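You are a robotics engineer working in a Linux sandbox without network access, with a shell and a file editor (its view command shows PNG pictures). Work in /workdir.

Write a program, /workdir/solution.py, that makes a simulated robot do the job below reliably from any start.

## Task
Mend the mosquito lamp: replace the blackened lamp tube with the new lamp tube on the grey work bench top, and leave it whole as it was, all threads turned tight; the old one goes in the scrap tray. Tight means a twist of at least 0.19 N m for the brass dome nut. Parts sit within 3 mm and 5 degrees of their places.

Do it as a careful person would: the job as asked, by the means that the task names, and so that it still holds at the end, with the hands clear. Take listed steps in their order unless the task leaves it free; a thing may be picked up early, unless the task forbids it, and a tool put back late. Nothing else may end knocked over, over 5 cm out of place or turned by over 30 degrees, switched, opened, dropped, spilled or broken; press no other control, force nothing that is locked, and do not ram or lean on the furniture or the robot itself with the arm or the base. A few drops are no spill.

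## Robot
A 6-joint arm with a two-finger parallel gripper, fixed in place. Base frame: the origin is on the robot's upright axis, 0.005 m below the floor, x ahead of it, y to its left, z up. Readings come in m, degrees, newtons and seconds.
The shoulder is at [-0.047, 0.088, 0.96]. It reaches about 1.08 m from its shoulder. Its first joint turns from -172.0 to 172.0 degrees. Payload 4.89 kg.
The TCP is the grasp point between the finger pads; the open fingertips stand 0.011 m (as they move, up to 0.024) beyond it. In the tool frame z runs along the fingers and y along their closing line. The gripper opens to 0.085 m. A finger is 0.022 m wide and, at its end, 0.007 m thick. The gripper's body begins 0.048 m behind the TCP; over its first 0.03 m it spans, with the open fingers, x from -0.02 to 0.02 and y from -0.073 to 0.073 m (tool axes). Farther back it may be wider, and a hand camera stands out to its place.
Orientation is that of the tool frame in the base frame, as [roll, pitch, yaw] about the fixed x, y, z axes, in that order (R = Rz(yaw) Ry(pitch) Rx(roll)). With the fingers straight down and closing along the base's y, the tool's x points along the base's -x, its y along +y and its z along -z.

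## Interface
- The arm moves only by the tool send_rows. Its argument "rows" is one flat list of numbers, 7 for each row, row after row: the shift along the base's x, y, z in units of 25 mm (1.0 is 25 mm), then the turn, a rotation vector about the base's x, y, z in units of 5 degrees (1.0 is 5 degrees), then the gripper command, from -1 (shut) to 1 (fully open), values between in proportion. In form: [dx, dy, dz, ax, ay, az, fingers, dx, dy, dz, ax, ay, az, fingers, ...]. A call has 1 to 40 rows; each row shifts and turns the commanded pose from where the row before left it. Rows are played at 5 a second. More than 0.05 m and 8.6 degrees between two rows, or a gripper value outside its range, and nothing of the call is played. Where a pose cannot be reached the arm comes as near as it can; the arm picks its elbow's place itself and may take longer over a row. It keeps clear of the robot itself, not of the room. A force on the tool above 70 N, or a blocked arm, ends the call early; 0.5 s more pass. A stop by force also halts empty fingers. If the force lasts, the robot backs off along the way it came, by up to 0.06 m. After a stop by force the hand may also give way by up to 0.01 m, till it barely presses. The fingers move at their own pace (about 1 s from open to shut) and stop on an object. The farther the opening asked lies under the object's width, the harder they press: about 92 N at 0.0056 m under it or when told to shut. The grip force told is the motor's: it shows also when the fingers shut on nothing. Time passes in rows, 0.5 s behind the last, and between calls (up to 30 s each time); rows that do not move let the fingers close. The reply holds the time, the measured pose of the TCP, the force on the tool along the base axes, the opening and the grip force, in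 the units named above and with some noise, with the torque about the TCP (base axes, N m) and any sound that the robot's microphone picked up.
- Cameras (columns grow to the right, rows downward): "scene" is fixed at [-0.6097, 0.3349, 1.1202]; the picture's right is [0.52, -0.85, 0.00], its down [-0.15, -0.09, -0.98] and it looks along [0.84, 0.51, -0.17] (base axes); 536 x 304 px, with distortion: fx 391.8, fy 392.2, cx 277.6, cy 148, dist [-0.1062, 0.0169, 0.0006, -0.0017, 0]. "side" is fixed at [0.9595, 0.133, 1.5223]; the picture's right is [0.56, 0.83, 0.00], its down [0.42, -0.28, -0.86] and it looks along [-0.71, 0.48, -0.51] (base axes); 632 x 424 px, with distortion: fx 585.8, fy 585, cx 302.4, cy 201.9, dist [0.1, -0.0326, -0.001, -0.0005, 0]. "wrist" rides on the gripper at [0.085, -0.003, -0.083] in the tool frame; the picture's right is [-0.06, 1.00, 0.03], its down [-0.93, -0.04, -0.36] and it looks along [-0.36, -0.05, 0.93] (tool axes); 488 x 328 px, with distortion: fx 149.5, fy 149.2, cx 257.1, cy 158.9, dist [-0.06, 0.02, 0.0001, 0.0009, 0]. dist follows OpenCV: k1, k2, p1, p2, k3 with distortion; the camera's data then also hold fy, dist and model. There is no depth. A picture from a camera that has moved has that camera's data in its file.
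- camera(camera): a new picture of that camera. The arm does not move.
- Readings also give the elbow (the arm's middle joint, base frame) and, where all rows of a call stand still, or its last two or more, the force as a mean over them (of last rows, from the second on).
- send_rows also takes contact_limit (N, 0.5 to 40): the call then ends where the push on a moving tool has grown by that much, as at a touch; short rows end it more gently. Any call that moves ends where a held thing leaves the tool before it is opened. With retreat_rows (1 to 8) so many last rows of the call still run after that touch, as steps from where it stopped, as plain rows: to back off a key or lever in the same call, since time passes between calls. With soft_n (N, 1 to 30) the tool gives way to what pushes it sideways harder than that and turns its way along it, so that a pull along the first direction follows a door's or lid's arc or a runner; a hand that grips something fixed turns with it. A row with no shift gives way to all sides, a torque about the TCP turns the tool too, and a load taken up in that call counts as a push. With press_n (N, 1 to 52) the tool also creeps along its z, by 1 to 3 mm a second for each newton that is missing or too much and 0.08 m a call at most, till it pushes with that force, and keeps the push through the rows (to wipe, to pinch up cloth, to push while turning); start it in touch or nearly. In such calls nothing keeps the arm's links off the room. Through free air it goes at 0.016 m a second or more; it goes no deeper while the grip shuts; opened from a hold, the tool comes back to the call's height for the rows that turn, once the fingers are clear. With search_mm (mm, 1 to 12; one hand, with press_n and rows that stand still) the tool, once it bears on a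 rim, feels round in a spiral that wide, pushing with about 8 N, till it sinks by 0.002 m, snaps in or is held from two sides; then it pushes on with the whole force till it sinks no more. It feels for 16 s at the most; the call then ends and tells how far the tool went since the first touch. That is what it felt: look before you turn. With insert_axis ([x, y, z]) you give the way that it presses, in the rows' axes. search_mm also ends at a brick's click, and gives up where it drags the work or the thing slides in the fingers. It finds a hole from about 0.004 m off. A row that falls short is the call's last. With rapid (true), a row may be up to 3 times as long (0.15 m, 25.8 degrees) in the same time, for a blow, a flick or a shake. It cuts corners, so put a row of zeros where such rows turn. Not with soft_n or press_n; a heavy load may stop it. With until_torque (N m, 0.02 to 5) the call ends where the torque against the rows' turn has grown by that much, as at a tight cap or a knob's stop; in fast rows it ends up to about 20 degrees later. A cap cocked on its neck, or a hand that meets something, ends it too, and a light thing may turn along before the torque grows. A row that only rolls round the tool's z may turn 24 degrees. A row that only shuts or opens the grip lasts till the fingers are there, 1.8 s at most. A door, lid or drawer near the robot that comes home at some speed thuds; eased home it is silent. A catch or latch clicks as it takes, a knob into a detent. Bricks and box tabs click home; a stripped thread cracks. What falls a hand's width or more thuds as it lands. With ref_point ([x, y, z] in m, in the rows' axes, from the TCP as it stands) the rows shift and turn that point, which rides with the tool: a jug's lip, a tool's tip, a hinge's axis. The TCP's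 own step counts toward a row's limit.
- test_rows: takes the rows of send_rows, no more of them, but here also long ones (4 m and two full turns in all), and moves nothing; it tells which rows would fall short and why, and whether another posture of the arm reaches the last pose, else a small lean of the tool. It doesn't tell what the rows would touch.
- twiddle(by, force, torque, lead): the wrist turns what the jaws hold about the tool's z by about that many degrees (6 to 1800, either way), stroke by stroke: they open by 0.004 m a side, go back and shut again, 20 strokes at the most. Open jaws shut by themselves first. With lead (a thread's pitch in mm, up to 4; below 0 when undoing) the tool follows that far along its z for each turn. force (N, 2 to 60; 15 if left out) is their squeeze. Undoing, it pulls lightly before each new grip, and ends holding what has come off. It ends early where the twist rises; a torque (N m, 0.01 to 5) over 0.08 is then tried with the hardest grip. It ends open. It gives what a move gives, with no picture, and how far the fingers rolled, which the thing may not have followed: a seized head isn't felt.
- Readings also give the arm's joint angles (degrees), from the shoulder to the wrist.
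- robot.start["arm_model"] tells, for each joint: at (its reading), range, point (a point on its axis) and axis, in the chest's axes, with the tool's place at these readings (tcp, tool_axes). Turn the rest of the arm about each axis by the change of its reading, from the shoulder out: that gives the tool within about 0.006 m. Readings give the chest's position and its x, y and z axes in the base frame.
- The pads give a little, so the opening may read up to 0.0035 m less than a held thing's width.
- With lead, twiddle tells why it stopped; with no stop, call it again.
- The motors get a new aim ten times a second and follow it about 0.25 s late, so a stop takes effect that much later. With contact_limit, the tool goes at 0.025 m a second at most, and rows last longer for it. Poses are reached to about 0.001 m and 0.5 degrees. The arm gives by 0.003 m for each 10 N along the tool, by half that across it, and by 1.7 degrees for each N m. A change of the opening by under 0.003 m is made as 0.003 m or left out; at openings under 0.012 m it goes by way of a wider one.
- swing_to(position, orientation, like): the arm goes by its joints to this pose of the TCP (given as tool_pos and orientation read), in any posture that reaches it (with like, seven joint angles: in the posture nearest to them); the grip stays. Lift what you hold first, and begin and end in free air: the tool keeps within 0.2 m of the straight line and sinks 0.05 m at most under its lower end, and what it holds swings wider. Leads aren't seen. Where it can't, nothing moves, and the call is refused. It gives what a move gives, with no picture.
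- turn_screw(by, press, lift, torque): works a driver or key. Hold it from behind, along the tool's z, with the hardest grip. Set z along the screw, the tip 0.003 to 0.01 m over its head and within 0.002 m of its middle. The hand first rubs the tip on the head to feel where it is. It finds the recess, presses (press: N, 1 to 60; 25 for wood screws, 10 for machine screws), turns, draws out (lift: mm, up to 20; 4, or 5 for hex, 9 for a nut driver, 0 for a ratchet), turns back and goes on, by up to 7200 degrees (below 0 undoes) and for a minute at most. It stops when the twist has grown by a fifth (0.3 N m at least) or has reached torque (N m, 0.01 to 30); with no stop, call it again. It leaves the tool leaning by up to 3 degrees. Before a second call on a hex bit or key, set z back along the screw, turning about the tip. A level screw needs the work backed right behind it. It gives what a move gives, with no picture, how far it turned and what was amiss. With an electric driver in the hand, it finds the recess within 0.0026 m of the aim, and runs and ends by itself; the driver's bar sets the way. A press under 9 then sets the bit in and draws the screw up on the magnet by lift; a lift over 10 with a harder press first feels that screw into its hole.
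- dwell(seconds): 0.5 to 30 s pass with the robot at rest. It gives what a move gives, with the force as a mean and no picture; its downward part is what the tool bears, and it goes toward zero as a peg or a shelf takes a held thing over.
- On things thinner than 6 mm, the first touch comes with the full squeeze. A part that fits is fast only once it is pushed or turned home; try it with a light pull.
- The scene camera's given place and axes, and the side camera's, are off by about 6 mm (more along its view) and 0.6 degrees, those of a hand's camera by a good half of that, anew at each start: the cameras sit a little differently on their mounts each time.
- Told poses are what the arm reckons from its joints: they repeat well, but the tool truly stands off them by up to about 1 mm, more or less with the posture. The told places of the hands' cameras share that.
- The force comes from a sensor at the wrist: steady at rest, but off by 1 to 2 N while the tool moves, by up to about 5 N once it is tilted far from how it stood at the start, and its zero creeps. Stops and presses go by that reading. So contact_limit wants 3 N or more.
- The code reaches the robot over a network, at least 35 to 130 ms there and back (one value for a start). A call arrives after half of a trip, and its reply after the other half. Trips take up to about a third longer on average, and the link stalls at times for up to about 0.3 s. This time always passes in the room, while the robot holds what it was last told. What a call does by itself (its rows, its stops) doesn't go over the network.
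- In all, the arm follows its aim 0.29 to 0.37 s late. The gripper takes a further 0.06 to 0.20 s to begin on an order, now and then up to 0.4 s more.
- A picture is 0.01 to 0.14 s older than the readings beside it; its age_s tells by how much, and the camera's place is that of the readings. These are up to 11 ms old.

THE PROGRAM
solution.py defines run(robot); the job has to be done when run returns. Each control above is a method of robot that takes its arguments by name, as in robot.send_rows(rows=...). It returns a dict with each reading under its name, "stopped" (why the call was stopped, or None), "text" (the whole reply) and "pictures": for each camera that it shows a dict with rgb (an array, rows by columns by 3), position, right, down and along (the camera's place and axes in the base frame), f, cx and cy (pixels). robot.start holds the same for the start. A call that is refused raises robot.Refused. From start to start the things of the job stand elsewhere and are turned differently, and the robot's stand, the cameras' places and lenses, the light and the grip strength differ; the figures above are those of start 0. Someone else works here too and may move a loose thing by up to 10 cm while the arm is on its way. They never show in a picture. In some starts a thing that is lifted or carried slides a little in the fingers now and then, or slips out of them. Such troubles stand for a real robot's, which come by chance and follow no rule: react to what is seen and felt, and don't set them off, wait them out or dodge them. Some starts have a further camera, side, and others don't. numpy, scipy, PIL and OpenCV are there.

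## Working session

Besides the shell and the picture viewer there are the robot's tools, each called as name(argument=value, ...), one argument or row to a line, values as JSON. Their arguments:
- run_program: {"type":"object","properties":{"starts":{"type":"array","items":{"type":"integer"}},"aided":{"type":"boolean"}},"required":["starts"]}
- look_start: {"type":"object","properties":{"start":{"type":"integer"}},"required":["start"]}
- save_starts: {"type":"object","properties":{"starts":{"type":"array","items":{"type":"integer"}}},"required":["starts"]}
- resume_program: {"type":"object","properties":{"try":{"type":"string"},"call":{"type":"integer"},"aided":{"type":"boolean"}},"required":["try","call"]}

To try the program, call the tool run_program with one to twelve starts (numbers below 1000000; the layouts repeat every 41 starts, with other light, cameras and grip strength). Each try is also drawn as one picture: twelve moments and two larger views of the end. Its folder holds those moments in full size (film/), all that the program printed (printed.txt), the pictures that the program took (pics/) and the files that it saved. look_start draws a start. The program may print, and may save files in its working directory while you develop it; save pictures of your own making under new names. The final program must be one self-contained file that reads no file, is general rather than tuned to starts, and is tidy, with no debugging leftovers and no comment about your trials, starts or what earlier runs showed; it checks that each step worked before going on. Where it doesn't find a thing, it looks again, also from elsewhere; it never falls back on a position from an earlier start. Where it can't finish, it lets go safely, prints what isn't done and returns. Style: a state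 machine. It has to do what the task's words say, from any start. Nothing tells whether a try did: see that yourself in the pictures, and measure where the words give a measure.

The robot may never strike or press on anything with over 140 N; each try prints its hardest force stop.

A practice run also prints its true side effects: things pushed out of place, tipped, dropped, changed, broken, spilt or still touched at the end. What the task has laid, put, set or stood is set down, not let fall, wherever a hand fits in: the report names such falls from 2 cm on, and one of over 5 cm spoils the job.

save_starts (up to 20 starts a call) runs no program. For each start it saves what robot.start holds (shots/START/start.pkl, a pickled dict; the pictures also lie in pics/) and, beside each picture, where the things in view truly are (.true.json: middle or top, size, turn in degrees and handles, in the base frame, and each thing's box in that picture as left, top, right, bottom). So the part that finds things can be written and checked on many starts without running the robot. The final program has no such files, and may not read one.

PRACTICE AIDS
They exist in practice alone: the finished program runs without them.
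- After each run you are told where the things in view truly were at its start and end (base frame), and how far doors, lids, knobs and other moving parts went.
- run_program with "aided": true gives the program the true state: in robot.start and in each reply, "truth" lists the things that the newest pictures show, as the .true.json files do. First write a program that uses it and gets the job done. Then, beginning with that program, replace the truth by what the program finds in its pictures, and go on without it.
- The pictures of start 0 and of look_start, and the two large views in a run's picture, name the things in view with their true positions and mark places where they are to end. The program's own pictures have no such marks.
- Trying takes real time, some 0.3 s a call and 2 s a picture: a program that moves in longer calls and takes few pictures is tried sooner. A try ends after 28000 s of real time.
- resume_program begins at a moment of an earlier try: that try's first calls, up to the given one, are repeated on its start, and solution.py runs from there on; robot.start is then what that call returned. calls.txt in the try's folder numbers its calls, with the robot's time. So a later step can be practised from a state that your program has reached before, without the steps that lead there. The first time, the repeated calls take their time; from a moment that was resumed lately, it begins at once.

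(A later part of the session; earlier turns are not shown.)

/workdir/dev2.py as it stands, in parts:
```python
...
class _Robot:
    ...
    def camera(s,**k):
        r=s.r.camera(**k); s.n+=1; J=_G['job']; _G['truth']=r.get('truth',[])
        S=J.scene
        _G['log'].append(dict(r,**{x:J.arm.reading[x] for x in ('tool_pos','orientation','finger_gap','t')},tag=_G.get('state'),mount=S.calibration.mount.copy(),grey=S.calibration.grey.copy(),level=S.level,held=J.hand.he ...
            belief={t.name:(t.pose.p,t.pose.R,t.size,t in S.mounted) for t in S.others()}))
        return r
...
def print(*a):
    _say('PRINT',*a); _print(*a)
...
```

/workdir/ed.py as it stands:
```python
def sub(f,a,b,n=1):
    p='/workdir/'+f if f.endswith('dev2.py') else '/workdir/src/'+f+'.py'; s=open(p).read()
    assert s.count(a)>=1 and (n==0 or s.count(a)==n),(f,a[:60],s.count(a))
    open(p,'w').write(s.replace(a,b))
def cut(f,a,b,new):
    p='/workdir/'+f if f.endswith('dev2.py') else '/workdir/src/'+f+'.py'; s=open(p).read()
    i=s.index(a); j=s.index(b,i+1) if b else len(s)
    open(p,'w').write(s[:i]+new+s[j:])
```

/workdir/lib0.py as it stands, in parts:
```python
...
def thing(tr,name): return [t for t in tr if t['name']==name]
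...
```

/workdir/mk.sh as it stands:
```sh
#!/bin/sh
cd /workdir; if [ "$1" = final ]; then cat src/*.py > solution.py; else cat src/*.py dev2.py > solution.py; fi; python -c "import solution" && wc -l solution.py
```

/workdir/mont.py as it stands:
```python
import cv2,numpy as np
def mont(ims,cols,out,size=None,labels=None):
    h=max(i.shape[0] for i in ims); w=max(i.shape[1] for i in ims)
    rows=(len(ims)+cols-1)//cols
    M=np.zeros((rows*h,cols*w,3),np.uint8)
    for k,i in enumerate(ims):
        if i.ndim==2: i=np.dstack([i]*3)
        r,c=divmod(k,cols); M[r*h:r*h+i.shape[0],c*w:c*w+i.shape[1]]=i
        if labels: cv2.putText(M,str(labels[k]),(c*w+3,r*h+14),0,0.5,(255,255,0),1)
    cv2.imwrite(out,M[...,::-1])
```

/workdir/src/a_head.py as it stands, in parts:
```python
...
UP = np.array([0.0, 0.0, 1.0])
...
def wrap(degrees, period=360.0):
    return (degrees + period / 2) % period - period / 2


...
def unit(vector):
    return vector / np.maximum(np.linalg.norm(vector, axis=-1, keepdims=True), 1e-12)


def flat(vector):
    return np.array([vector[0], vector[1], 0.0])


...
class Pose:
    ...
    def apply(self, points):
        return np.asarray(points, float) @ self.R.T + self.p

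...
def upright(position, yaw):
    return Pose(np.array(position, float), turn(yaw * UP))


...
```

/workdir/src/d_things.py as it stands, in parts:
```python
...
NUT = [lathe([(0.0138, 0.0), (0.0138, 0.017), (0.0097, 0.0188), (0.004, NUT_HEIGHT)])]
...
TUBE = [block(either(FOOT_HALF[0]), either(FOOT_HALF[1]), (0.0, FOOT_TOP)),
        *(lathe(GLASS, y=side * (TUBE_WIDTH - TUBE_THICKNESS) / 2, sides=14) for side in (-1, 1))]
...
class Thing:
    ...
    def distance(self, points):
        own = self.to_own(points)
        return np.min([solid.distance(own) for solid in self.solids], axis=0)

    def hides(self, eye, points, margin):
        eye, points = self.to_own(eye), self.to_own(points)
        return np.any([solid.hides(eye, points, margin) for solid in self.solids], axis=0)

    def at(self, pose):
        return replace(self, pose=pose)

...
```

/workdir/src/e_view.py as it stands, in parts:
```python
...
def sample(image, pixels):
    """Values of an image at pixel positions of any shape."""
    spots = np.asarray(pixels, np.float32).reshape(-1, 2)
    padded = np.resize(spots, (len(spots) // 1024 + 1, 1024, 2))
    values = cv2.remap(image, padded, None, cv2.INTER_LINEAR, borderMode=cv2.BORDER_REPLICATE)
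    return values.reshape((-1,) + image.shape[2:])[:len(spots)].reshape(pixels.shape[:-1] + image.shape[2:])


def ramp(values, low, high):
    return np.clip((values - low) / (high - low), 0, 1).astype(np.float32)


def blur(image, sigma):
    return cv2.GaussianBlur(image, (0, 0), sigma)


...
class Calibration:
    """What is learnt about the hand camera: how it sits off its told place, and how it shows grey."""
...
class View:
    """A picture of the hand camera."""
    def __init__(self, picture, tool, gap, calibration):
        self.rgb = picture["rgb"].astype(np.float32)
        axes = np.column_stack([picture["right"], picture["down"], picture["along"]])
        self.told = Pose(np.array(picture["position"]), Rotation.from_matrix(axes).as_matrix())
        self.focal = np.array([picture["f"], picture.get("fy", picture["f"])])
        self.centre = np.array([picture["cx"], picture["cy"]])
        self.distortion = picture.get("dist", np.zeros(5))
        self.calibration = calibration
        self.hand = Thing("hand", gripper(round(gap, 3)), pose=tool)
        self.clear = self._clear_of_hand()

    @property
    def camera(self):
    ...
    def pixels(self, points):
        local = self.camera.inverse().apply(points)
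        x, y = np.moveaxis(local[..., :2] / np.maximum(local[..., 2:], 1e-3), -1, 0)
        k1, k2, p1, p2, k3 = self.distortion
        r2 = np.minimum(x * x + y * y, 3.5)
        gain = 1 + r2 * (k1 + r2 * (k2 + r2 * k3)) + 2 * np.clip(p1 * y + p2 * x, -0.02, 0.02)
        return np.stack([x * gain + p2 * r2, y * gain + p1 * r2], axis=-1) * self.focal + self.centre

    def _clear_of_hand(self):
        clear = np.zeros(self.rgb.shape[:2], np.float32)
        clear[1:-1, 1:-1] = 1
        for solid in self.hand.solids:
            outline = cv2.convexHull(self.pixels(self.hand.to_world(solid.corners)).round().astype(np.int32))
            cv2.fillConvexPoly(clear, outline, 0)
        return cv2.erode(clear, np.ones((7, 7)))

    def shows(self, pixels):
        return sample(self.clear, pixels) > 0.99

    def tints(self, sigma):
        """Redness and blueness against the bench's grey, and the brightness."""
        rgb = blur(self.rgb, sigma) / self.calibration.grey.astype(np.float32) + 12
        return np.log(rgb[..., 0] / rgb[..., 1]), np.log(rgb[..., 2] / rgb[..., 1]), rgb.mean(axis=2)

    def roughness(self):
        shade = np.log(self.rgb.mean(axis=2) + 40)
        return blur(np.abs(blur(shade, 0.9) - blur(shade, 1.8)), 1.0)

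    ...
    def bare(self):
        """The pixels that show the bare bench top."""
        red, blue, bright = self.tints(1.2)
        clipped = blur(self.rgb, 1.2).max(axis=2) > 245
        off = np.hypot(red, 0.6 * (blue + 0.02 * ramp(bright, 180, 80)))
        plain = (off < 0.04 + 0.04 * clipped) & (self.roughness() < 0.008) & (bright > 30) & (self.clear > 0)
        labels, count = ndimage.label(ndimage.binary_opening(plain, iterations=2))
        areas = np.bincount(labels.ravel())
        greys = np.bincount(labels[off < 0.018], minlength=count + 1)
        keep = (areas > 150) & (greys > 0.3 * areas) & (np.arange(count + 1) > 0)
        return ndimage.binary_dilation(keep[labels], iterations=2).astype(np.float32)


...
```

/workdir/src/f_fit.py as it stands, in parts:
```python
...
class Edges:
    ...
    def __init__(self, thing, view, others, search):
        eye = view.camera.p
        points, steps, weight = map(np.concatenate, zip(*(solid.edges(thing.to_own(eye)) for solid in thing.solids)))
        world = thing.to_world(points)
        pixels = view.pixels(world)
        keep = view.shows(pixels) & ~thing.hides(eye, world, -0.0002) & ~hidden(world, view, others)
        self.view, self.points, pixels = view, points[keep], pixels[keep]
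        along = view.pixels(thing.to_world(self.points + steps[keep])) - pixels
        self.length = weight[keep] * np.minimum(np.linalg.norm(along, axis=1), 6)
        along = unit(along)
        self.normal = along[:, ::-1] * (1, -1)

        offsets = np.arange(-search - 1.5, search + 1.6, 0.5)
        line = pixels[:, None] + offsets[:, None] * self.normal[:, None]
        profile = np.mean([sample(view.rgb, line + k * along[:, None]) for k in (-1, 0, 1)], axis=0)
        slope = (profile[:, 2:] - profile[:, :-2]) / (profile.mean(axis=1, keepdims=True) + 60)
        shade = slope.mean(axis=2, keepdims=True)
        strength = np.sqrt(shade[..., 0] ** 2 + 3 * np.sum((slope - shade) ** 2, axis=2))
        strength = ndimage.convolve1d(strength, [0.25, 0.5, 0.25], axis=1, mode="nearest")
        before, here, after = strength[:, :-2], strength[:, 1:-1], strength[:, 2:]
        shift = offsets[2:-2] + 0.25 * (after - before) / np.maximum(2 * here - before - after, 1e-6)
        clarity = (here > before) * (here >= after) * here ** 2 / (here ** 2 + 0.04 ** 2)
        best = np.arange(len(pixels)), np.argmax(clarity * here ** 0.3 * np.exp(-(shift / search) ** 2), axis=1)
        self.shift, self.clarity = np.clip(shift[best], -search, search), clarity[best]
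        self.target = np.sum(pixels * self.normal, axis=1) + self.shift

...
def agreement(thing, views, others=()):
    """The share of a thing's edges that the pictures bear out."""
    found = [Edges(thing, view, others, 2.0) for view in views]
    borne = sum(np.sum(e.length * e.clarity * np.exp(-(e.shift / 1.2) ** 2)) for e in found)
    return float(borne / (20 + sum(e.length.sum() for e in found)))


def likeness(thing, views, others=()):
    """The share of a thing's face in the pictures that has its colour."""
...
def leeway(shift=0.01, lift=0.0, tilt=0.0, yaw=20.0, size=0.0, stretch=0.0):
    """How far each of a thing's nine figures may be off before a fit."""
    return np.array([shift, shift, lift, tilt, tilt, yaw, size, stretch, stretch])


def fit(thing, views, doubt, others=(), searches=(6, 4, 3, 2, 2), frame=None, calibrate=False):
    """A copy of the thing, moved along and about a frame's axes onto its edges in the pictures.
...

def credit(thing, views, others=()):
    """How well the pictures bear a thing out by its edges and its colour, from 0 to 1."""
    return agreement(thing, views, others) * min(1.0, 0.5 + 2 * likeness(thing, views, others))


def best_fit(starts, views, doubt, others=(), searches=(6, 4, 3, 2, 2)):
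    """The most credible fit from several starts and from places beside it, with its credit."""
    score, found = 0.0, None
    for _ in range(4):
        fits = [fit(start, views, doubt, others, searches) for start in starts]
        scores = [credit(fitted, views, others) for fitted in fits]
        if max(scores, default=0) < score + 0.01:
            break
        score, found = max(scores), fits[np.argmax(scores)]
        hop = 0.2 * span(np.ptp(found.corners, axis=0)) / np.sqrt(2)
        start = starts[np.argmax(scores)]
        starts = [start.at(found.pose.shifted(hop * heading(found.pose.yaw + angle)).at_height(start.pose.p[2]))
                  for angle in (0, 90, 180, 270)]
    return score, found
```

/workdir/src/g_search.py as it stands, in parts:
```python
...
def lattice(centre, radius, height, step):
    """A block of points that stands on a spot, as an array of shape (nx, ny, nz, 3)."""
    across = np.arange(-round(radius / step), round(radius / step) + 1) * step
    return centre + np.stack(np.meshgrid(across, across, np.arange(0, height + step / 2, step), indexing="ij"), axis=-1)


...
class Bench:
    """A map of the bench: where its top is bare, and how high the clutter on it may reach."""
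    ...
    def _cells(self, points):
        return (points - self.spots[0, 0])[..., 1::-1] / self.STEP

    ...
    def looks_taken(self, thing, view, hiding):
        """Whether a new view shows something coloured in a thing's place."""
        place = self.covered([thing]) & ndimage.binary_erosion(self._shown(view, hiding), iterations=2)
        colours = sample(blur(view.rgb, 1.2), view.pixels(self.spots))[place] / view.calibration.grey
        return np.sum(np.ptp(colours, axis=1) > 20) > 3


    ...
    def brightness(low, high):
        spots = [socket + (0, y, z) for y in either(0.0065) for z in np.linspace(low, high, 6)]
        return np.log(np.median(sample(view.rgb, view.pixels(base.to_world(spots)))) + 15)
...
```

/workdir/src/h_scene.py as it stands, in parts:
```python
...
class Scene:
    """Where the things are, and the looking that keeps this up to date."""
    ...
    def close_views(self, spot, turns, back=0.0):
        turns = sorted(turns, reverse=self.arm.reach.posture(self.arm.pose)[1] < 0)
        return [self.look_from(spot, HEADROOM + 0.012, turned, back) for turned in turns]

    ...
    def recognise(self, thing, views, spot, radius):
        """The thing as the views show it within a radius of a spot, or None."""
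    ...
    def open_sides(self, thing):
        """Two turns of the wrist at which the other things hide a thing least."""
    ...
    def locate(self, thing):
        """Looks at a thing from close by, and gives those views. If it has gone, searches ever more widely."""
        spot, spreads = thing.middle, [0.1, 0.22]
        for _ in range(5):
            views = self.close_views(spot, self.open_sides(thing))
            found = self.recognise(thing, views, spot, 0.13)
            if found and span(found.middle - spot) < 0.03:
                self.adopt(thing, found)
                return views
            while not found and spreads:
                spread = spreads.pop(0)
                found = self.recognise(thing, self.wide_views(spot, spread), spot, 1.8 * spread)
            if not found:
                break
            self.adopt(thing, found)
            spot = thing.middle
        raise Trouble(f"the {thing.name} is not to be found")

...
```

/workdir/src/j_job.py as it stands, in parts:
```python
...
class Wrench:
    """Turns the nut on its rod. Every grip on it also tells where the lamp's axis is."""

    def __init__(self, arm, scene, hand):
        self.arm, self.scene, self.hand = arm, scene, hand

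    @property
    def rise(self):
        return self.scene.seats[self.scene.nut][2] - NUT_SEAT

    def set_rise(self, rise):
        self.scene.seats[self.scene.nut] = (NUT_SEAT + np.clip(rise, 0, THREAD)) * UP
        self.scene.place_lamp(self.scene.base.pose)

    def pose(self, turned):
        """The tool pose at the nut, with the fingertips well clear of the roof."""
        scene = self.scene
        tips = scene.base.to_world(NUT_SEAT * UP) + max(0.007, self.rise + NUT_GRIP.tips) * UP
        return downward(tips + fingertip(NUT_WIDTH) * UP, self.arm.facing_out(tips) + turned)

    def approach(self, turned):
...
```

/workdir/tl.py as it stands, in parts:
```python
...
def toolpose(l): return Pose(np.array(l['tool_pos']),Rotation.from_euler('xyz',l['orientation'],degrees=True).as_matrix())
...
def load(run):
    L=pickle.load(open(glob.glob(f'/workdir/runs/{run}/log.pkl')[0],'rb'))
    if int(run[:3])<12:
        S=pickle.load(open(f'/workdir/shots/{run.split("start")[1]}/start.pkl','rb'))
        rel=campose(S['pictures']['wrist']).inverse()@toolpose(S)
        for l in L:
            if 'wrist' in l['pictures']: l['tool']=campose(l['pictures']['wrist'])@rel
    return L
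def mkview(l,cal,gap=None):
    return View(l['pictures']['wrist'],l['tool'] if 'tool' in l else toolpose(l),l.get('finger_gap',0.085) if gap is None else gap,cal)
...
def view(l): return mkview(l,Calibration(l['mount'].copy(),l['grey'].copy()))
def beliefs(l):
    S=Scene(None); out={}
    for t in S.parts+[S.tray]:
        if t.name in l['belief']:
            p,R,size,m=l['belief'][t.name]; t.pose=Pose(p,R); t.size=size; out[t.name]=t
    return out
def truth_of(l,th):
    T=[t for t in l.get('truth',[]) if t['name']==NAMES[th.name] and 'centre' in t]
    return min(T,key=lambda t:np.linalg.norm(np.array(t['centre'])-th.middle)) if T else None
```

View /workdir/v/a.png

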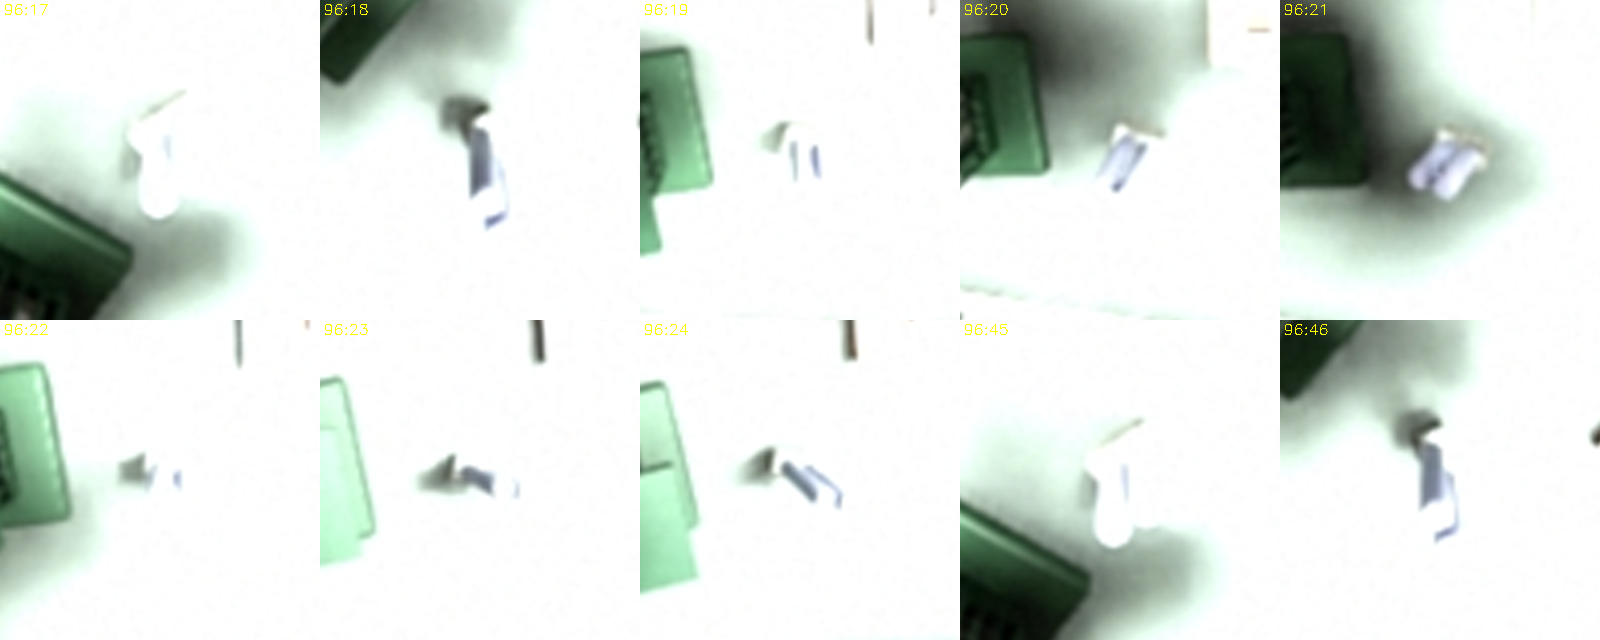

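```bash
cd /workdir && cp -r src src_bak_032 && cat > t33.py <<'E'
from tl import *; import tl
L=load('032_start96'); l=L[18]; B=beliefs(l); tube=B['new tube']; others=[b for b in B.values() if b is not tube]
t=truth_of(l,tube); T=tube.at(upright([*t['centre'][:2],tube.pose.p[2]],t['yaw']))
print('grey',l['grey'],L[5]['grey'])
for i in list(range(10,31))+[45,46]:
    v=mkview(L[i],Calibration(l['mount'].copy(),l['grey'].copy()))
    f=fit(T,[v],leeway(shift=0.005,yaw=10.)/3,others,(3,2,2))
    print(i,'%.2f/%.2f'%(agreement(T,[v],others),likeness(T,[v],others)),'fit %.2f/%.2f'%(agreement(f,[v],others),likeness(f,[v],others)),((f.pose.p-T.pose.p)[:2]*1e3).round(1),round(wrap(f.pose.yaw-T.pose.yaw)),end=' | ' if i%2==0 else '\n')
print()
S=Scene(None); S.level=l['level']
for th in S.parts+[S.tray]:
    if th.name in B: th.pose,th.size=B[th.name].pose,B[th.name].size
for idx in ((17,18),(45,46),(73,74),range(19,25),range(25,31),range(47,53)):
    cal=Calibration(l['mount'].copy(),l['grey'].copy()); V=[mkview(L[i],cal) for i in idx]
    tl.CREDIBLE=0.1; f=S.recognise(S.new_tube,V,tube.middle,0.13)
    print(idx,'%.2f/%.2f'%(agreement(f,V,others),likeness(f,V,others)),((f.pose.p-T.pose.p)[:2]*1e3).round(1),round(wrap(f.pose.yaw-T.pose.yaw,180)))
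E
python t33.py; python - <<'E'
from ed import *
sub('f_fit','''        slope = (profile[:, 2:] - profile[:, :-2])''','''        self.length *= 1 - 0.8 * thing.pale * ramp(profile.min(axis=(1, 2)), 232, 246)
        slope = (profile[:, 2:] - profile[:, :-2])''')
sub('d_things','''    @property
    def corners(self):''','''    @property
    def pale(self):
        """Whether glare can make the thing as white as the bench behind it."""
        return self.solids in (TUBE, NUT)

    @property
    def corners(self):''')
E
python t33.py
```

```text
grey [0.965 1.059 0.977] [0.994 1.041 0.966]
10 0.42/0.83 fit 0.44/0.83 [-0.1  0.5] 0 | 11 0.27/0.82 fit 0.35/0.89 [0.7 1.1] 0
12 0.28/0.40 fit 0.34/0.44 [0.3 0.7] 0 | 13 0.46/0.71 fit 0.47/0.72 [0.1 0.1] 1
14 0.34/0.56 fit 0.33/0.55 [-0.3  0.1] 0 | 15 0.41/0.63 fit 0.43/0.65 [0.3 0.3] 0
16 0.42/0.44 fit 0.45/0.44 [0.3 0.7] 0 | 17 0.21/0.03 fit 0.25/0.02 [1.  0.1] 0
18 0.33/0.50 fit 0.34/0.50 [-0.   0.2] 0 | 19 0.27/0.23 fit 0.27/0.23 [-0.1  0.2] 0
20 0.30/0.49 fit 0.30/0.50 [ 0.2 -0.1] 0 | 21 0.48/0.82 fit 0.50/0.82 [0.  0.4] 0
22 0.18/0.17 fit 0.18/0.15 [-0.5  0. ] 0 | 23 0.23/0.39 fit 0.25/0.40 [0.2 0.4] 0
24 0.31/0.53 fit 0.33/0.53 [0.2 0.2] 0 | 25 0.36/0.30 fit 0.36/0.31 [0.3 0.1] 0
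26 0.14/0.06 fit 0.14/0.06 [-0.2  0.4] 0 | 27 0.34/0.50 fit 0.36/0.47 [-0.3  0.6] 0
28 0.20/0.20 fit 0.20/0.18 [-0.5  0.1] 0 | 29 0.34/0.59 fit 0.31/0.59 [-0.1  0.4] 1
30 0.37/0.63 fit 0.37/0.63 [ 0. -0.] 0 | 45 0.27/0.04 fit 0.31/0.03 [0.9 0.3] 0
46 0.34/0.51 fit 0.36/0.52 [0.  0.4] 0 | 
(17, 18) 0.30/0.28 [0.8 0.1] -2
(45, 46) 0.35/0.30 [0.8 0.5] 0
(73, 74) 0.32/0.28 [1.  0.6] 1
range(19, 25) 0.35/0.43 [1.7 2.3] -22
range(25, 31) 0.34/0.28 [11.9 -1.6] 40
range(47, 53) 0.37/0.45 [2.3 2.1] -24
grey [0.965 1.059 0.977] [0.994 1.041 0.966]
10 0.42/0.83 fit 0.44/0.83 [-0.1  0.5] 0 | 11 0.28/0.82 fit 0.35/0.89 [0.7 1.1] 0
12 0.36/0.40 fit 0.44/0.44 [0.3 0.7] 0 | 13 0.54/0.71 fit 0.55/0.72 [0.1 0.1] 1
14 0.41/0.56 fit 0.41/0.55 [-0.3  0.1] 0 | 15 0.46/0.63 fit 0.48/0.65 [0.3 0.3] 0
16 0.51/0.44 fit 0.54/0.44 [0.3 0.6] 0 | 17 0.30/0.03 fit 0.36/0.02 [1.  0.1] 0
18 0.40/0.50 fit 0.40/0.50 [-0.   0.2] 0 | 19 0.35/0.23 fit 0.35/0.23 [-0.1  0.2] 0
20 0.33/0.49 fit 0.34/0.50 [ 0.3 -0.1] 0 | 21 0.48/0.82 fit 0.50/0.82 [0.  0.4] 0
22 0.25/0.17 fit 0.27/0.15 [-0.4  0. ] 0 | 23 0.28/0.39 fit 0.30/0.40 [0.2 0.4] 0
24 0.36/0.53 fit 0.37/0.53 [0.2 0.2] 0 | 25 0.42/0.30 fit 0.43/0.31 [0.3 0.1] 0
26 0.23/0.06 fit 0.22/0.06 [-0.1  0.4] 0 | 27 0.37/0.50 fit 0.39/0.47 [-0.3  0.5] 0
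28 0.28/0.20 fit 0.29/0.18 [-0.4  0.1] 0 | 29 0.38/0.59 fit 0.36/0.59 [-0.1  0.4] 1
30 0.41/0.63 fit 0.41/0.63 [-0. -0.] 0 | 45 0.37/0.04 fit 0.42/0.03 [0.9 0.3] 0
46 0.41/0.51 fit 0.41/0.52 [0.  0.4] 0 | 
(17, 18) 0.39/0.27 [ 0.5 -0.1] 4
(45, 46) 0.44/0.30 [0.8 0.5] 0
(73, 74) 0.41/0.28 [1.1 0.7] 1
range(19, 25) 0.44/0.38 [6.9 4.3] -69
range(25, 31) 0.43/0.28 [11.9 -1.6] 41
range(47, 53) 0.46/0.45 [-0.2  0.4] 8
```

```bash
cd /workdir && cp src_bak_032/f_fit.py src_bak_032/d_things.py src/ && python - <<'E'
from ed import *
sub('e_view','''    def roughness(self):''','''    def glare(self, point):
        """The share of the picture around a point that is overexposed."""
        white = (self.rgb.min(axis=2) > 238).astype(np.float32)
        return float(sample(cv2.blur(white, (45, 45)), self.pixels(point)))

    def roughness(self):''')
cut('f_fit','def credit(thing','def best_fit','''def glare(thing, views):
    """How far a thing fades into an overexposed bench in the pictures, from 0 to 1. Only pale things do."""
    return float(np.mean([view.glare(thing.middle) for view in views])) if thing.solids in (TUBE, NUT) else 0.0


def credit(thing, views, others=()):
    """How well the pictures bear a thing out by its edges and its colour, allowing for what glare hides."""
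    faded = glare(thing, views)
    return agreement(thing, views, others) * (1 + faded) * min(1.0, 0.5 + 2 * likeness(thing, views, others) + faded / 2)


''')
sub('h_scene','''            views = self.close_views(spot, self.open_sides(thing))
''','''            views = self.close_views(spot, self.open_sides(thing))
            if glare(thing, views) > 0.25:
                views += self.close_views(spot, (-120, 0, 120))
''')
E
cat > t34.py <<'E'
from tl import *
L=load('032_start96'); l=L[18]; B=beliefs(l); cal=Calibration(l['mount'].copy(),l['grey'].copy())
V=[mkview(x,cal) for x in L[:14]]; c=B['lamp base'].pose.p
b=Bench(V,c,list(B.values()))
orth=np.median([sample(v.rgb,v.pixels(b.spots)) for v in V[4:10]],axis=0).astype(np.uint8)
m=orth.copy(); m[b.bare]=(0,200,0)
h=np.zeros(b.bare.shape); ij=tuple(((b.clutter-b.spots[0,0])[:,:2]/0.008).round().astype(int).T); np.maximum.at(h,ij,b.clutter[:,2]-c[2]+0.008)
hm=cv2.applyColorMap((h*900).clip(0,255).astype(np.uint8),cv2.COLORMAP_JET)[...,::-1].copy(); hm[h==0]=120
for t in {t['name']:t for x in L[:14] for t in x['truth'] if 'centre' in t}.values():
    if 'leaflet' in t['name']: print(t)
    P=upright(t['centre'],t['yaw']).apply(np.array([(a,bb,0) for a,bb in((1,1),(1,-1),(-1,-1),(-1,1))])*np.array(t['size'])/2)
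    cv2.polylines(m,[b._cells(P).round().astype(np.int32)],True,(255,0,255),1)
mont([cv2.resize(x,None,fx=4,fy=4,interpolation=0) for x in (orth,m,hm)],3,'v/a.png')
E
python t34.py
```

```text
{'name': 'lamp leaflet', 'centre': [0.222, 1.045, 0.882], 'size': [0.453, 0.208, 0.286], 'yaw': -19.0, 'tilt': 0, 'foot_top_z': [0.739, 1.025]}
```

View /workdir/v/a.png

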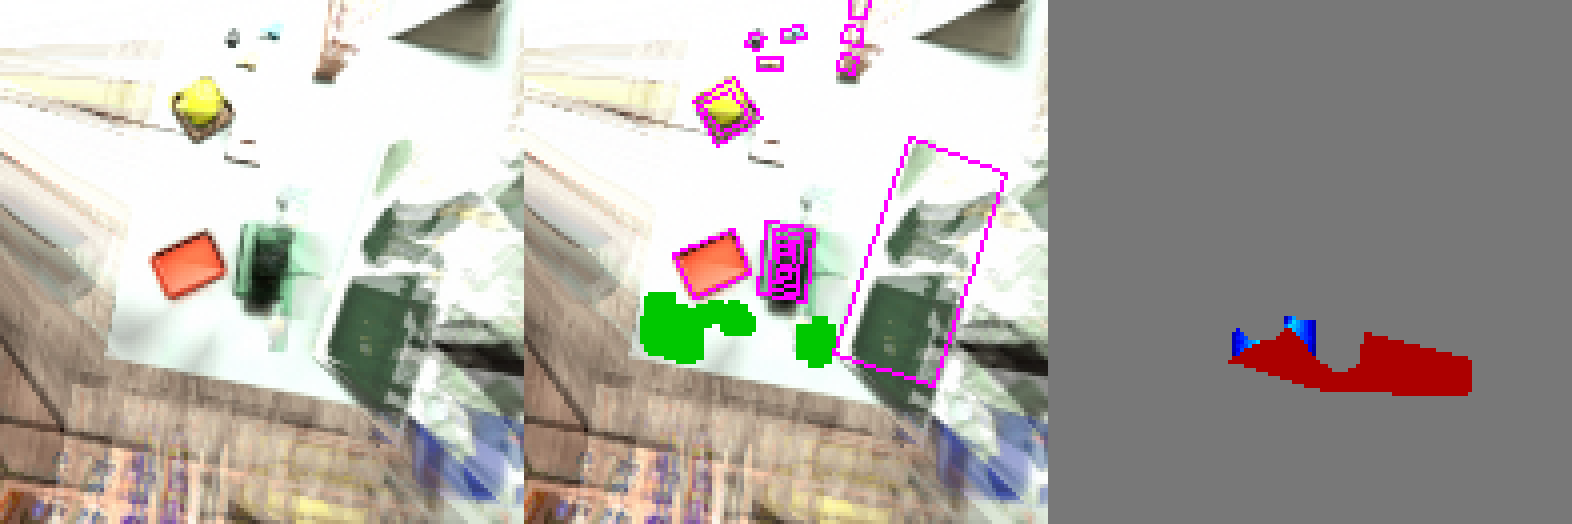

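```bash
cd /workdir && cat > t35.py <<'E'
from tl import *
for run in ('032_start96','016_start45','032_start97','029_start28','022_start58'):
    L=load(run); l=L[20]; B=beliefs(l); cal=Calibration(l['mount'].copy(),l['grey'].copy())
    V=[mkview(x,cal) for x in L[:20]]; c=B['lamp base'].pose.p
    P=lattice(c,0.13,0,0.003).reshape(-1,3); P=P[np.all([b.distance(P+0.003*UP)>0.02 for b in B.values()],axis=0)]
    X=[]
    for v in V:
        px=v.pixels(P); ok=v.shows(px)&~np.any([b.hides(v.camera.p,P,0.01) for b in B.values()],axis=0)
        X.append(sample(blur(v.rgb,1.2),px)[ok])
    X=np.vstack(X); g=X[:,1]; mn=X.min(1)
    print(run,'grey',np.log(cal.grey[[0,2]]/cal.grey[1]).round(3),'max',np.percentile(X,99,axis=0))
    e=[30,60,90,130,170,200,220,235,245,256]
    print('  ',' '.join('%d:%d,%d(%d%%)'%(a,*(1e3*np.median(np.log((X[k][:,[0,2]]+12)/(X[k][:,1:2]+12)),axis=0)),100*k.mean()) for a,b in zip(e,e[1:]) for k in [(mn>=a)&(mn<b)] if k.sum()>30))
E
python t35.py
```

```text
032_start96 grey [-0.093 -0.081] max [254.923 254.936 254.928]
   30:-49,-163(0%) 60:-60,-123(1%) 90:-72,-99(3%) 130:-83,-86(4%) 170:-86,-77(4%) 200:-87,-68(4%) 220:-80,-54(5%) 235:-49,-22(4%) 245:0,0(69%)
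016_start45 grey [-0.002 -0.029] max [254.432 254.46  254.057]
   30:33,-101(4%) 60:8,-74(3%) 90:0,-66(4%) 130:-2,-58(6%) 170:0,-41(10%) 200:-1,-29(29%) 220:-2,-23(22%) 235:-1,-21(10%) 245:0,-9(7%)
032_start97 grey [ 0.006 -0.09 ] max [254.918 254.898 253.714]
   30:57,-165(1%) 60:20,-136(1%) 90:17,-123(2%) 130:15,-111(7%) 170:10,-99(17%) 200:6,-87(31%) 220:4,-83(26%) 235:0,-61(6%) 245:0,-17(5%)
029_start28 grey [-0.034 -0.   ] max [243.502 250.34  251.791]
   30:-4,-64(3%) 60:-25,-42(2%) 90:-40,-27(5%) 130:-42,-18(8%) 170:-32,-3(22%) 200:-31,0(30%) 220:-29,4(22%) 235:-27,6(3%) 245:-20,1(0%)
022_start58 grey [-0.038  0.03 ] max [244.77  253.26  254.828]
   30:110,-61(8%) 60:-9,-15(5%) 90:-25,0(5%) 130:-34,7(7%) 170:-33,19(15%) 200:-34,28(24%) 220:-35,31(20%) 235:-34,24(10%) 245:-27,1(0%)
```

```bash
cd /workdir && python - <<'E'
from ed import *
cut('e_view','    def tints(self','    def roughness','''    def tints(self, sigma):
        """Redness and blueness against the bench's grey, which fades to white in glare, and the brightness."""
        rgb = blur(self.rgb, sigma)
        rgb = rgb / self.calibration.grey.astype(np.float32) ** ramp(rgb.min(axis=2, keepdims=True), 252, 224) + 12
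        return np.log(rgb[..., 0] / rgb[..., 1]), np.log(rgb[..., 2] / rgb[..., 1]), rgb.mean(axis=2)

''')
sub('e_view','''        self.clear = self._clear_of_hand()
''','''        self.clear = self._clear_of_hand()
        self.overexposed = ramp(self.rgb.min(axis=2), 236, 246)
''')
sub('e_view','''        """The pixels that show the bare bench top."""''','''        """How surely each pixel shows the bare bench top; an overexposed one may show any pale thing."""''')
sub('e_view','iterations=2).astype(np.float32)','iterations=2) * (1 - 0.48 * self.overexposed)')
sub('f_fit','''    return float(np.mean([view.glare(thing.middle) for view in views])) if thing.solids in (TUBE, NUT) else 0.0
''','''    if thing.solids not in (TUBE, NUT):
        return 0.0
    return float(np.mean([sample(cv2.blur(view.overexposed, (45, 45)), view.pixels(thing.middle)) for view in views]))
''')
E
python t34.py; python t33.py | tail -6
```

```text
{'name': 'lamp leaflet', 'centre': [0.222, 1.045, 0.882], 'size': [0.453, 0.208, 0.286], 'yaw': -19.0, 'tilt': 0, 'foot_top_z': [0.739, 1.025]}
(17, 18) 0.30/0.27 [0.8 0.1] -2
(45, 46) 0.35/0.29 [0.8 0.5] 0
(73, 74) 0.33/0.26 [1.2 0.9] -2
range(19, 25) 0.35/0.42 [1.7 2.3] -22
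range(25, 31) 0.34/0.26 [12.5 -1.4] 39
range(47, 53) 0.37/0.45 [2.3 2.1] -24
```

View /workdir/v/a.png

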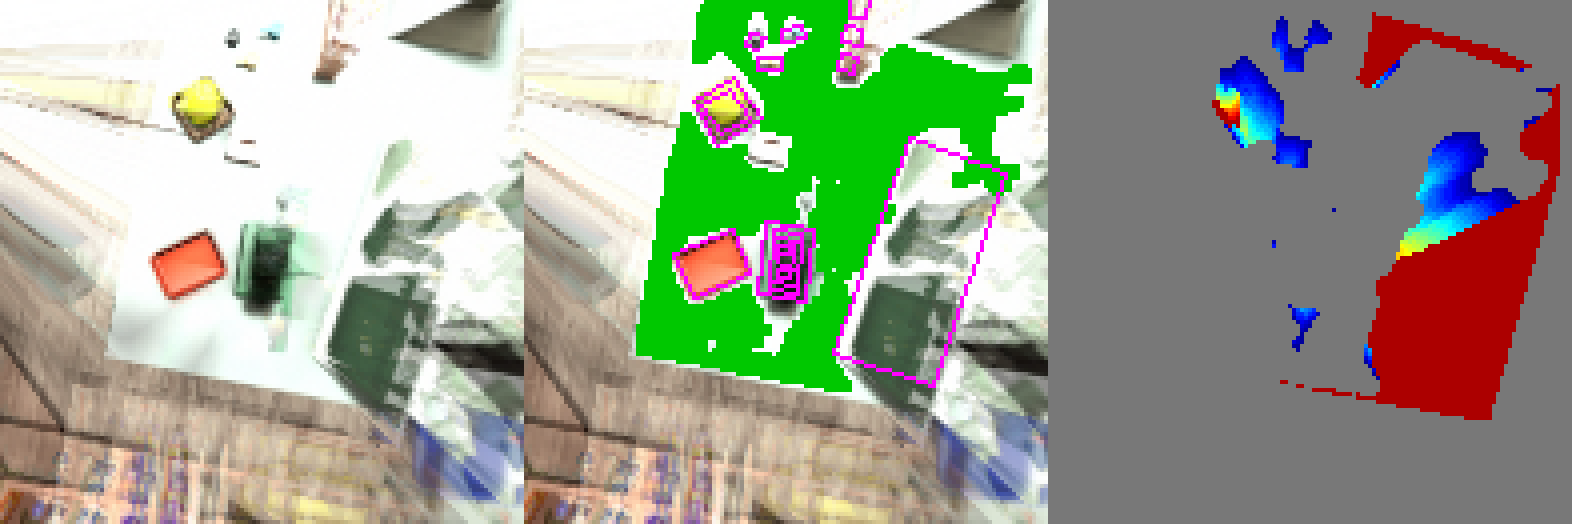

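```bash
cd /workdir && python - <<'E'
from ed import *
cut('e_view','    def tints(self','    def roughness','''    def balanced(self, sigma):
        """The smoothed picture without the bench's tint, which fades toward white by itself."""
        rgb = blur(self.rgb, sigma)
        return rgb / self.calibration.grey.astype(np.float32) ** ramp(rgb.min(axis=2, keepdims=True), 252, 224)

    def tints(self, sigma):
        """Redness and blueness against the bench's grey, and the brightness."""
        rgb = self.balanced(sigma) + 12
        return np.log(rgb[..., 0] / rgb[..., 1]), np.log(rgb[..., 2] / rgb[..., 1]), rgb.mean(axis=2)

''')
sub('g_search','sample(blur(view.rgb, 1.2), view.pixels(self.spots))[place] / view.calibration.grey','sample(view.balanced(1.2), view.pixels(self.spots))[place]')
E
./mk.sh; python t34.py
```

```text
1788 solution.py
{'name': 'lamp leaflet', 'centre': [0.222, 1.045, 0.882], 'size': [0.453, 0.208, 0.286], 'yaw': -19.0, 'tilt': 0, 'foot_top_z': [0.739, 1.025]}
```

save_starts(
  starts=[96,123,124,125,126,127,128,129,130,131,132,133,134,135,136,137,138,139,140,141],
)

```text
shots/96: start.pkl, pics/000_scene.true.json, pics/000_wrist.true.json, pics/000_side.true.json
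shots/123: start.pkl, pics/000_scene.true.json, pics/000_wrist.true.json, pics/000_side.true.json
shots/124: start.pkl, pics/000_scene.true.json, pics/000_wrist.true.json, pics/000_side.true.json
shots/125: start.pkl, pics/000_scene.true.json, pics/000_wrist.true.json, pics/000_side.true.json
shots/126: start.pkl, pics/000_scene.true.json, pics/000_wrist.true.json, pics/000_side.true.json
shots/127: start.pkl, pics/000_scene.true.json, pics/000_wrist.true.json, pics/000_side.true.json
shots/128: start.pkl, pics/000_scene.true.json, pics/000_wrist.true.json, pics/000_side.true.json
shots/129: start.pkl, pics/000_scene.true.json, pics/000_wrist.true.json, pics/000_side.true.json
shots/130: start.pkl, pics/000_scene.true.json, pics/000_wrist.true.json, pics/000_side.true.json
shots/131: start.pkl, pics/000_scene.true.json, pics/000_wrist.true.json, pics/000_side.true.json
shots/132: start.pkl, pics/000_scene.true.json, pics/000_wrist.true.json, pics/000_side.true.json
shots/133: start.pkl, pics/000_scene.true.json, pics/000_wrist.true.json, pics/000_side.true.json
shots/134: start.pkl, pics/000_scene.true.json, pics/000_wrist.true.json, pics/000_side.true.json
shots/135: start.pkl, pics/000_scene.true.json, pics/000_wrist.true.json, pics/000_side.true.json
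shots/136: start.pkl, pics/000_scene.true.json, pics/000_wrist.true.json, pics/000_side.true.json
shots/137: start.pkl, pics/000_scene.true.json, pics/000_wrist.true.json, pics/000_side.true.json
shots/138: start.pkl, pics/000_scene.true.json, pics/000_wrist.true.json, pics/000_side.true.json
shots/139: start.pkl, pics/000_scene.true.json, pics/000_wrist.true.json, pics/000_side.true.json
shots/140: start.pkl, pics/000_scene.true.json, pics/000_wrist.true.json, pics/000_side.true.json
shots/141: start.pkl, pics/000_scene.true.json, pics/000_wrist.true.json, pics/000_side.true.json
```

save_starts(
  starts=[142,143,144,145,146,147,148,149,150,151,152,153,164,165,166,167,168,169,170,171],
)

```text
shots/142: start.pkl, pics/000_scene.true.json, pics/000_wrist.true.json, pics/000_side.true.json
shots/143: start.pkl, pics/000_scene.true.json, pics/000_wrist.true.json, pics/000_side.true.json
shots/144: start.pkl, pics/000_scene.true.json, pics/000_wrist.true.json, pics/000_side.true.json
shots/145: start.pkl, pics/000_scene.true.json, pics/000_wrist.true.json, pics/000_side.true.json
shots/146: start.pkl, pics/000_scene.true.json, pics/000_wrist.true.json, pics/000_side.true.json
shots/147: start.pkl, pics/000_scene.true.json, pics/000_wrist.true.json, pics/000_side.true.json
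shots/148: start.pkl, pics/000_scene.true.json, pics/000_wrist.true.json, pics/000_side.true.json
shots/149: start.pkl, pics/000_scene.true.json, pics/000_wrist.true.json, pics/000_side.true.json
shots/150: start.pkl, pics/000_scene.true.json, pics/000_wrist.true.json, pics/000_side.true.json
shots/151: start.pkl, pics/000_scene.true.json, pics/000_wrist.true.json, pics/000_side.true.json
shots/152: start.pkl, pics/000_scene.true.json, pics/000_wrist.true.json, pics/000_side.true.json
shots/153: start.pkl, pics/000_scene.true.json, pics/000_wrist.true.json, pics/000_side.true.json
shots/164: start.pkl, pics/000_scene.true.json, pics/000_wrist.true.json, pics/000_side.true.json
shots/165: start.pkl, pics/000_scene.true.json, pics/000_wrist.true.json, pics/000_side.true.json
shots/166: start.pkl, pics/000_scene.true.json, pics/000_wrist.true.json, pics/000_side.true.json
shots/167: start.pkl, pics/000_scene.true.json, pics/000_wrist.true.json, pics/000_side.true.json
shots/168: start.pkl, pics/000_scene.true.json, pics/000_wrist.true.json, pics/000_side.true.json
shots/169: start.pkl, pics/000_scene.true.json, pics/000_wrist.true.json, pics/000_side.true.json
shots/170: start.pkl, pics/000_scene.true.json, pics/000_wrist.true.json, pics/000_side.true.json
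shots/171: start.pkl, pics/000_scene.true.json, pics/000_wrist.true.json, pics/000_side.true.json
```

save_starts(
  starts=[172,173,174,175,176,177,178,179,180,181,182,183,184,185,186,187,188,189,190,191],
)

```text
shots/172: start.pkl, pics/000_scene.true.json, pics/000_wrist.true.json, pics/000_side.true.json
shots/173: start.pkl, pics/000_scene.true.json, pics/000_wrist.true.json, pics/000_side.true.json
shots/174: start.pkl, pics/000_scene.true.json, pics/000_wrist.true.json, pics/000_side.true.json
shots/175: start.pkl, pics/000_scene.true.json, pics/000_wrist.true.json, pics/000_side.true.json
shots/176: start.pkl, pics/000_scene.true.json, pics/000_wrist.true.json, pics/000_side.true.json
shots/177: start.pkl, pics/000_scene.true.json, pics/000_wrist.true.json, pics/000_side.true.json
shots/178: start.pkl, pics/000_scene.true.json, pics/000_wrist.true.json, pics/000_side.true.json
shots/179: start.pkl, pics/000_scene.true.json, pics/000_wrist.true.json, pics/000_side.true.json
shots/180: start.pkl, pics/000_scene.true.json, pics/000_wrist.true.json, pics/000_side.true.json
shots/181: start.pkl, pics/000_scene.true.json, pics/000_wrist.true.json, pics/000_side.true.json
shots/182: start.pkl, pics/000_scene.true.json, pics/000_wrist.true.json, pics/000_side.true.json
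shots/183: start.pkl, pics/000_scene.true.json, pics/000_wrist.true.json, pics/000_side.true.json
shots/184: start.pkl, pics/000_scene.true.json, pics/000_wrist.true.json, pics/000_side.true.json
shots/185: start.pkl, pics/000_scene.true.json, pics/000_wrist.true.json, pics/000_side.true.json
shots/186: start.pkl, pics/000_scene.true.json, pics/000_wrist.true.json, pics/000_side.true.json
shots/187: start.pkl, pics/000_scene.true.json, pics/000_wrist.true.json, pics/000_side.true.json
shots/188: start.pkl, pics/000_scene.true.json, pics/000_wrist.true.json, pics/000_side.true.json
shots/189: start.pkl, pics/000_scene.true.json, pics/000_wrist.true.json, pics/000_side.true.json
shots/190: start.pkl, pics/000_scene.true.json, pics/000_wrist.true.json, pics/000_side.true.json
shots/191: start.pkl, pics/000_scene.true.json, pics/000_wrist.true.json, pics/000_side.true.json
```

save_starts(
  starts=[192,193,194,205,206,207,208,209,210,211,212,213,214,215,216,217,218,219,220,221],
)

```text
shots/192: start.pkl, pics/000_scene.true.json, pics/000_wrist.true.json, pics/000_side.true.json
shots/193: start.pkl, pics/000_scene.true.json, pics/000_wrist.true.json, pics/000_side.true.json
shots/194: start.pkl, pics/000_scene.true.json, pics/000_wrist.true.json, pics/000_side.true.json
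shots/205: start.pkl, pics/000_scene.true.json, pics/000_wrist.true.json, pics/000_side.true.json
shots/206: start.pkl, pics/000_scene.true.json, pics/000_wrist.true.json, pics/000_side.true.json
shots/207: start.pkl, pics/000_scene.true.json, pics/000_wrist.true.json, pics/000_side.true.json
shots/208: start.pkl, pics/000_scene.true.json, pics/000_wrist.true.json, pics/000_side.true.json
shots/209: start.pkl, pics/000_scene.true.json, pics/000_wrist.true.json, pics/000_side.true.json
shots/210: start.pkl, pics/000_scene.true.json, pics/000_wrist.true.json, pics/000_side.true.json
shots/211: start.pkl, pics/000_scene.true.json, pics/000_wrist.true.json, pics/000_side.true.json
shots/212: start.pkl, pics/000_scene.true.json, pics/000_wrist.true.json, pics/000_side.true.json
shots/213: start.pkl, pics/000_scene.true.json, pics/000_wrist.true.json, pics/000_side.true.json
shots/214: start.pkl, pics/000_scene.true.json, pics/000_wrist.true.json, pics/000_side.true.json
shots/215: start.pkl, pics/000_scene.true.json, pics/000_wrist.true.json, pics/000_side.true.json
shots/216: start.pkl, pics/000_scene.true.json, pics/000_wrist.true.json, pics/000_side.true.json
shots/217: start.pkl, pics/000_scene.true.json, pics/000_wrist.true.json, pics/000_side.true.json
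shots/218: start.pkl, pics/000_scene.true.json, pics/000_wrist.true.json, pics/000_side.true.json
shots/219: start.pkl, pics/000_scene.true.json, pics/000_wrist.true.json, pics/000_side.true.json
shots/220: start.pkl, pics/000_scene.true.json, pics/000_wrist.true.json, pics/000_side.true.json
shots/221: start.pkl, pics/000_scene.true.json, pics/000_wrist.true.json, pics/000_side.true.json
```

save_starts(
  starts=[222,223,224,225,226,227,228,229,230,231,232,233,234,235,246,247,248,249,250,251],
)

```text
shots/222: start.pkl, pics/000_scene.true.json, pics/000_wrist.true.json, pics/000_side.true.json
shots/223: start.pkl, pics/000_scene.true.json, pics/000_wrist.true.json, pics/000_side.true.json
shots/224: start.pkl, pics/000_scene.true.json, pics/000_wrist.true.json, pics/000_side.true.json
shots/225: start.pkl, pics/000_scene.true.json, pics/000_wrist.true.json, pics/000_side.true.json
shots/226: start.pkl, pics/000_scene.true.json, pics/000_wrist.true.json, pics/000_side.true.json
shots/227: start.pkl, pics/000_scene.true.json, pics/000_wrist.true.json, pics/000_side.true.json
shots/228: start.pkl, pics/000_scene.true.json, pics/000_wrist.true.json, pics/000_side.true.json
shots/229: start.pkl, pics/000_scene.true.json, pics/000_wrist.true.json, pics/000_side.true.json
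shots/230: start.pkl, pics/000_scene.true.json, pics/000_wrist.true.json, pics/000_side.true.json
shots/231: start.pkl, pics/000_scene.true.json, pics/000_wrist.true.json, pics/000_side.true.json
shots/232: start.pkl, pics/000_scene.true.json, pics/000_wrist.true.json, pics/000_side.true.json
shots/233: start.pkl, pics/000_scene.true.json, pics/000_wrist.true.json, pics/000_side.true.json
shots/234: start.pkl, pics/000_scene.true.json, pics/000_wrist.true.json, pics/000_side.true.json
shots/235: start.pkl, pics/000_scene.true.json, pics/000_wrist.true.json, pics/000_side.true.json
shots/246: start.pkl, pics/000_scene.true.json, pics/000_wrist.true.json, pics/000_side.true.json
shots/247: start.pkl, pics/000_scene.true.json, pics/000_wrist.true.json, pics/000_side.true.json
shots/248: start.pkl, pics/000_scene.true.json, pics/000_wrist.true.json, pics/000_side.true.json
shots/249: start.pkl, pics/000_scene.true.json, pics/000_wrist.true.json, pics/000_side.true.json
shots/250: start.pkl, pics/000_scene.true.json, pics/000_wrist.true.json, pics/000_side.true.json
shots/251: start.pkl, pics/000_scene.true.json, pics/000_wrist.true.json, pics/000_side.true.json
```

save_starts(
  starts=[252,253,254,255,256,257,258,259,260,261,262,263,264,265,266,267,268,269,270,271],
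)

```text
shots/252: start.pkl, pics/000_scene.true.json, pics/000_wrist.true.json, pics/000_side.true.json
shots/253: start.pkl, pics/000_scene.true.json, pics/000_wrist.true.json, pics/000_side.true.json
shots/254: start.pkl, pics/000_scene.true.json, pics/000_wrist.true.json, pics/000_side.true.json
shots/255: start.pkl, pics/000_scene.true.json, pics/000_wrist.true.json, pics/000_side.true.json
shots/256: start.pkl, pics/000_scene.true.json, pics/000_wrist.true.json, pics/000_side.true.json
shots/257: start.pkl, pics/000_scene.true.json, pics/000_wrist.true.json, pics/000_side.true.json
shots/258: start.pkl, pics/000_scene.true.json, pics/000_wrist.true.json, pics/000_side.true.json
shots/259: start.pkl, pics/000_scene.true.json, pics/000_wrist.true.json, pics/000_side.true.json
shots/260: start.pkl, pics/000_scene.true.json, pics/000_wrist.true.json, pics/000_side.true.json
shots/261: start.pkl, pics/000_scene.true.json, pics/000_wrist.true.json, pics/000_side.true.json
shots/262: start.pkl, pics/000_scene.true.json, pics/000_wrist.true.json, pics/000_side.true.json
shots/263: start.pkl, pics/000_scene.true.json, pics/000_wrist.true.json, pics/000_side.true.json
shots/264: start.pkl, pics/000_scene.true.json, pics/000_wrist.true.json, pics/000_side.true.json
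shots/265: start.pkl, pics/000_scene.true.json, pics/000_wrist.true.json, pics/000_side.true.json
shots/266: start.pkl, pics/000_scene.true.json, pics/000_wrist.true.json, pics/000_side.true.json
shots/267: start.pkl, pics/000_scene.true.json, pics/000_wrist.true.json, pics/000_side.true.json
shots/268: start.pkl, pics/000_scene.true.json, pics/000_wrist.true.json, pics/000_side.true.json
shots/269: start.pkl, pics/000_scene.true.json, pics/000_wrist.true.json, pics/000_side.true.json
shots/270: start.pkl, pics/000_scene.true.json, pics/000_wrist.true.json, pics/000_side.true.json
shots/271: start.pkl, pics/000_scene.true.json, pics/000_wrist.true.json, pics/000_side.true.json
```

```bash
cd /workdir && cat > t36.py <<'E'
from tl import *
R=[]
for f in glob.glob('shots/*/start.pkl'):
    s=int(f.split('/')[1]); S=pickle.load(open(f,'rb')); cal=Calibration()
    v=View(S['pictures']['wrist'],toolpose(S),0.085,cal)
    mid=0.72*unit(flat(np.array(S['tool_pos'])))+0.74*UP; P=lattice(mid,0.2,0,0.005).reshape(-1,3); px=v.pixels(P); ok=v.shows(px)
    X=sample(blur(v.rgb,1.2),px)[ok]; rough=sample(v.roughness(),px)[ok]; k=rough<np.percentile(rough,40)
    med=np.median(X[k],axis=0); g=v.rgb.mean(2)
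    noise=np.median(sample(abs(g-blur(g,1.0)),px.round())[ok][k])
    gr=lambda a:np.percentile(np.hypot(*np.gradient(a)),99.5)
    R.append((s,med.mean(),(X.min(1)>240).mean(),np.log(med[0]/med[1]),np.log(med[2]/med[1]),noise/med.mean()*100,gr(g)/gr(blur(g,2.0)),np.percentile(rough,30)*1e3))
R=np.array(R); print(len(R))
for j,n in enumerate(['bright','clip','red','blue','noise','sharp','rough'],1):
    o=R[np.argsort(R[:,j])]; print(n,'med %.2f'%np.median(R[:,j]),'low',' '.join('%d:%.2f'%(r[0],r[j]) for r in o[:4]),'| high',' '.join('%d:%.2f'%(r[0],r[j]) for r in o[::-1][:7]))
E
python t36.py
```

```text
140
bright med 188.95 low 16:100.78 230:106.94 263:119.66 232:125.01 | high 96:254.07 216:253.75 125:250.29 8:246.74 233:239.45 145:230.36 147:229.69
clip med 0.00 low 219:0.00 256:0.00 138:0.00 248:0.00 | high 125:0.29 216:0.28 96:0.26 231:0.11 8:0.07 190:0.04 147:0.03
red med 0.02 low 167:-0.13 173:-0.11 187:-0.10 181:-0.10 | high 230:0.28 151:0.26 129:0.26 252:0.26 248:0.25 139:0.24 16:0.24
blue med -0.06 low 213:-0.33 139:-0.27 140:-0.26 166:-0.26 | high 3:0.07 271:0.06 123:0.06 128:0.06 208:0.06 145:0.04 194:0.04
noise med 0.39 low 14:0.16 130:0.17 173:0.17 8:0.17 | high 252:1.57 153:1.39 234:1.29 256:1.29 230:1.28 6:1.22 259:1.18
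sharp med 2.42 low 176:1.75 270:1.81 16:1.86 251:1.87 | high 183:3.22 125:3.19 188:3.13 2:3.12 228:3.10 193:3.08 15:3.04
rough med 4.87 low 2:1.17 173:1.25 14:1.38 225:1.42 | high 252:13.96 9:13.65 153:13.15 140:12.22 234:11.97 230:11.95 232:11.83
```

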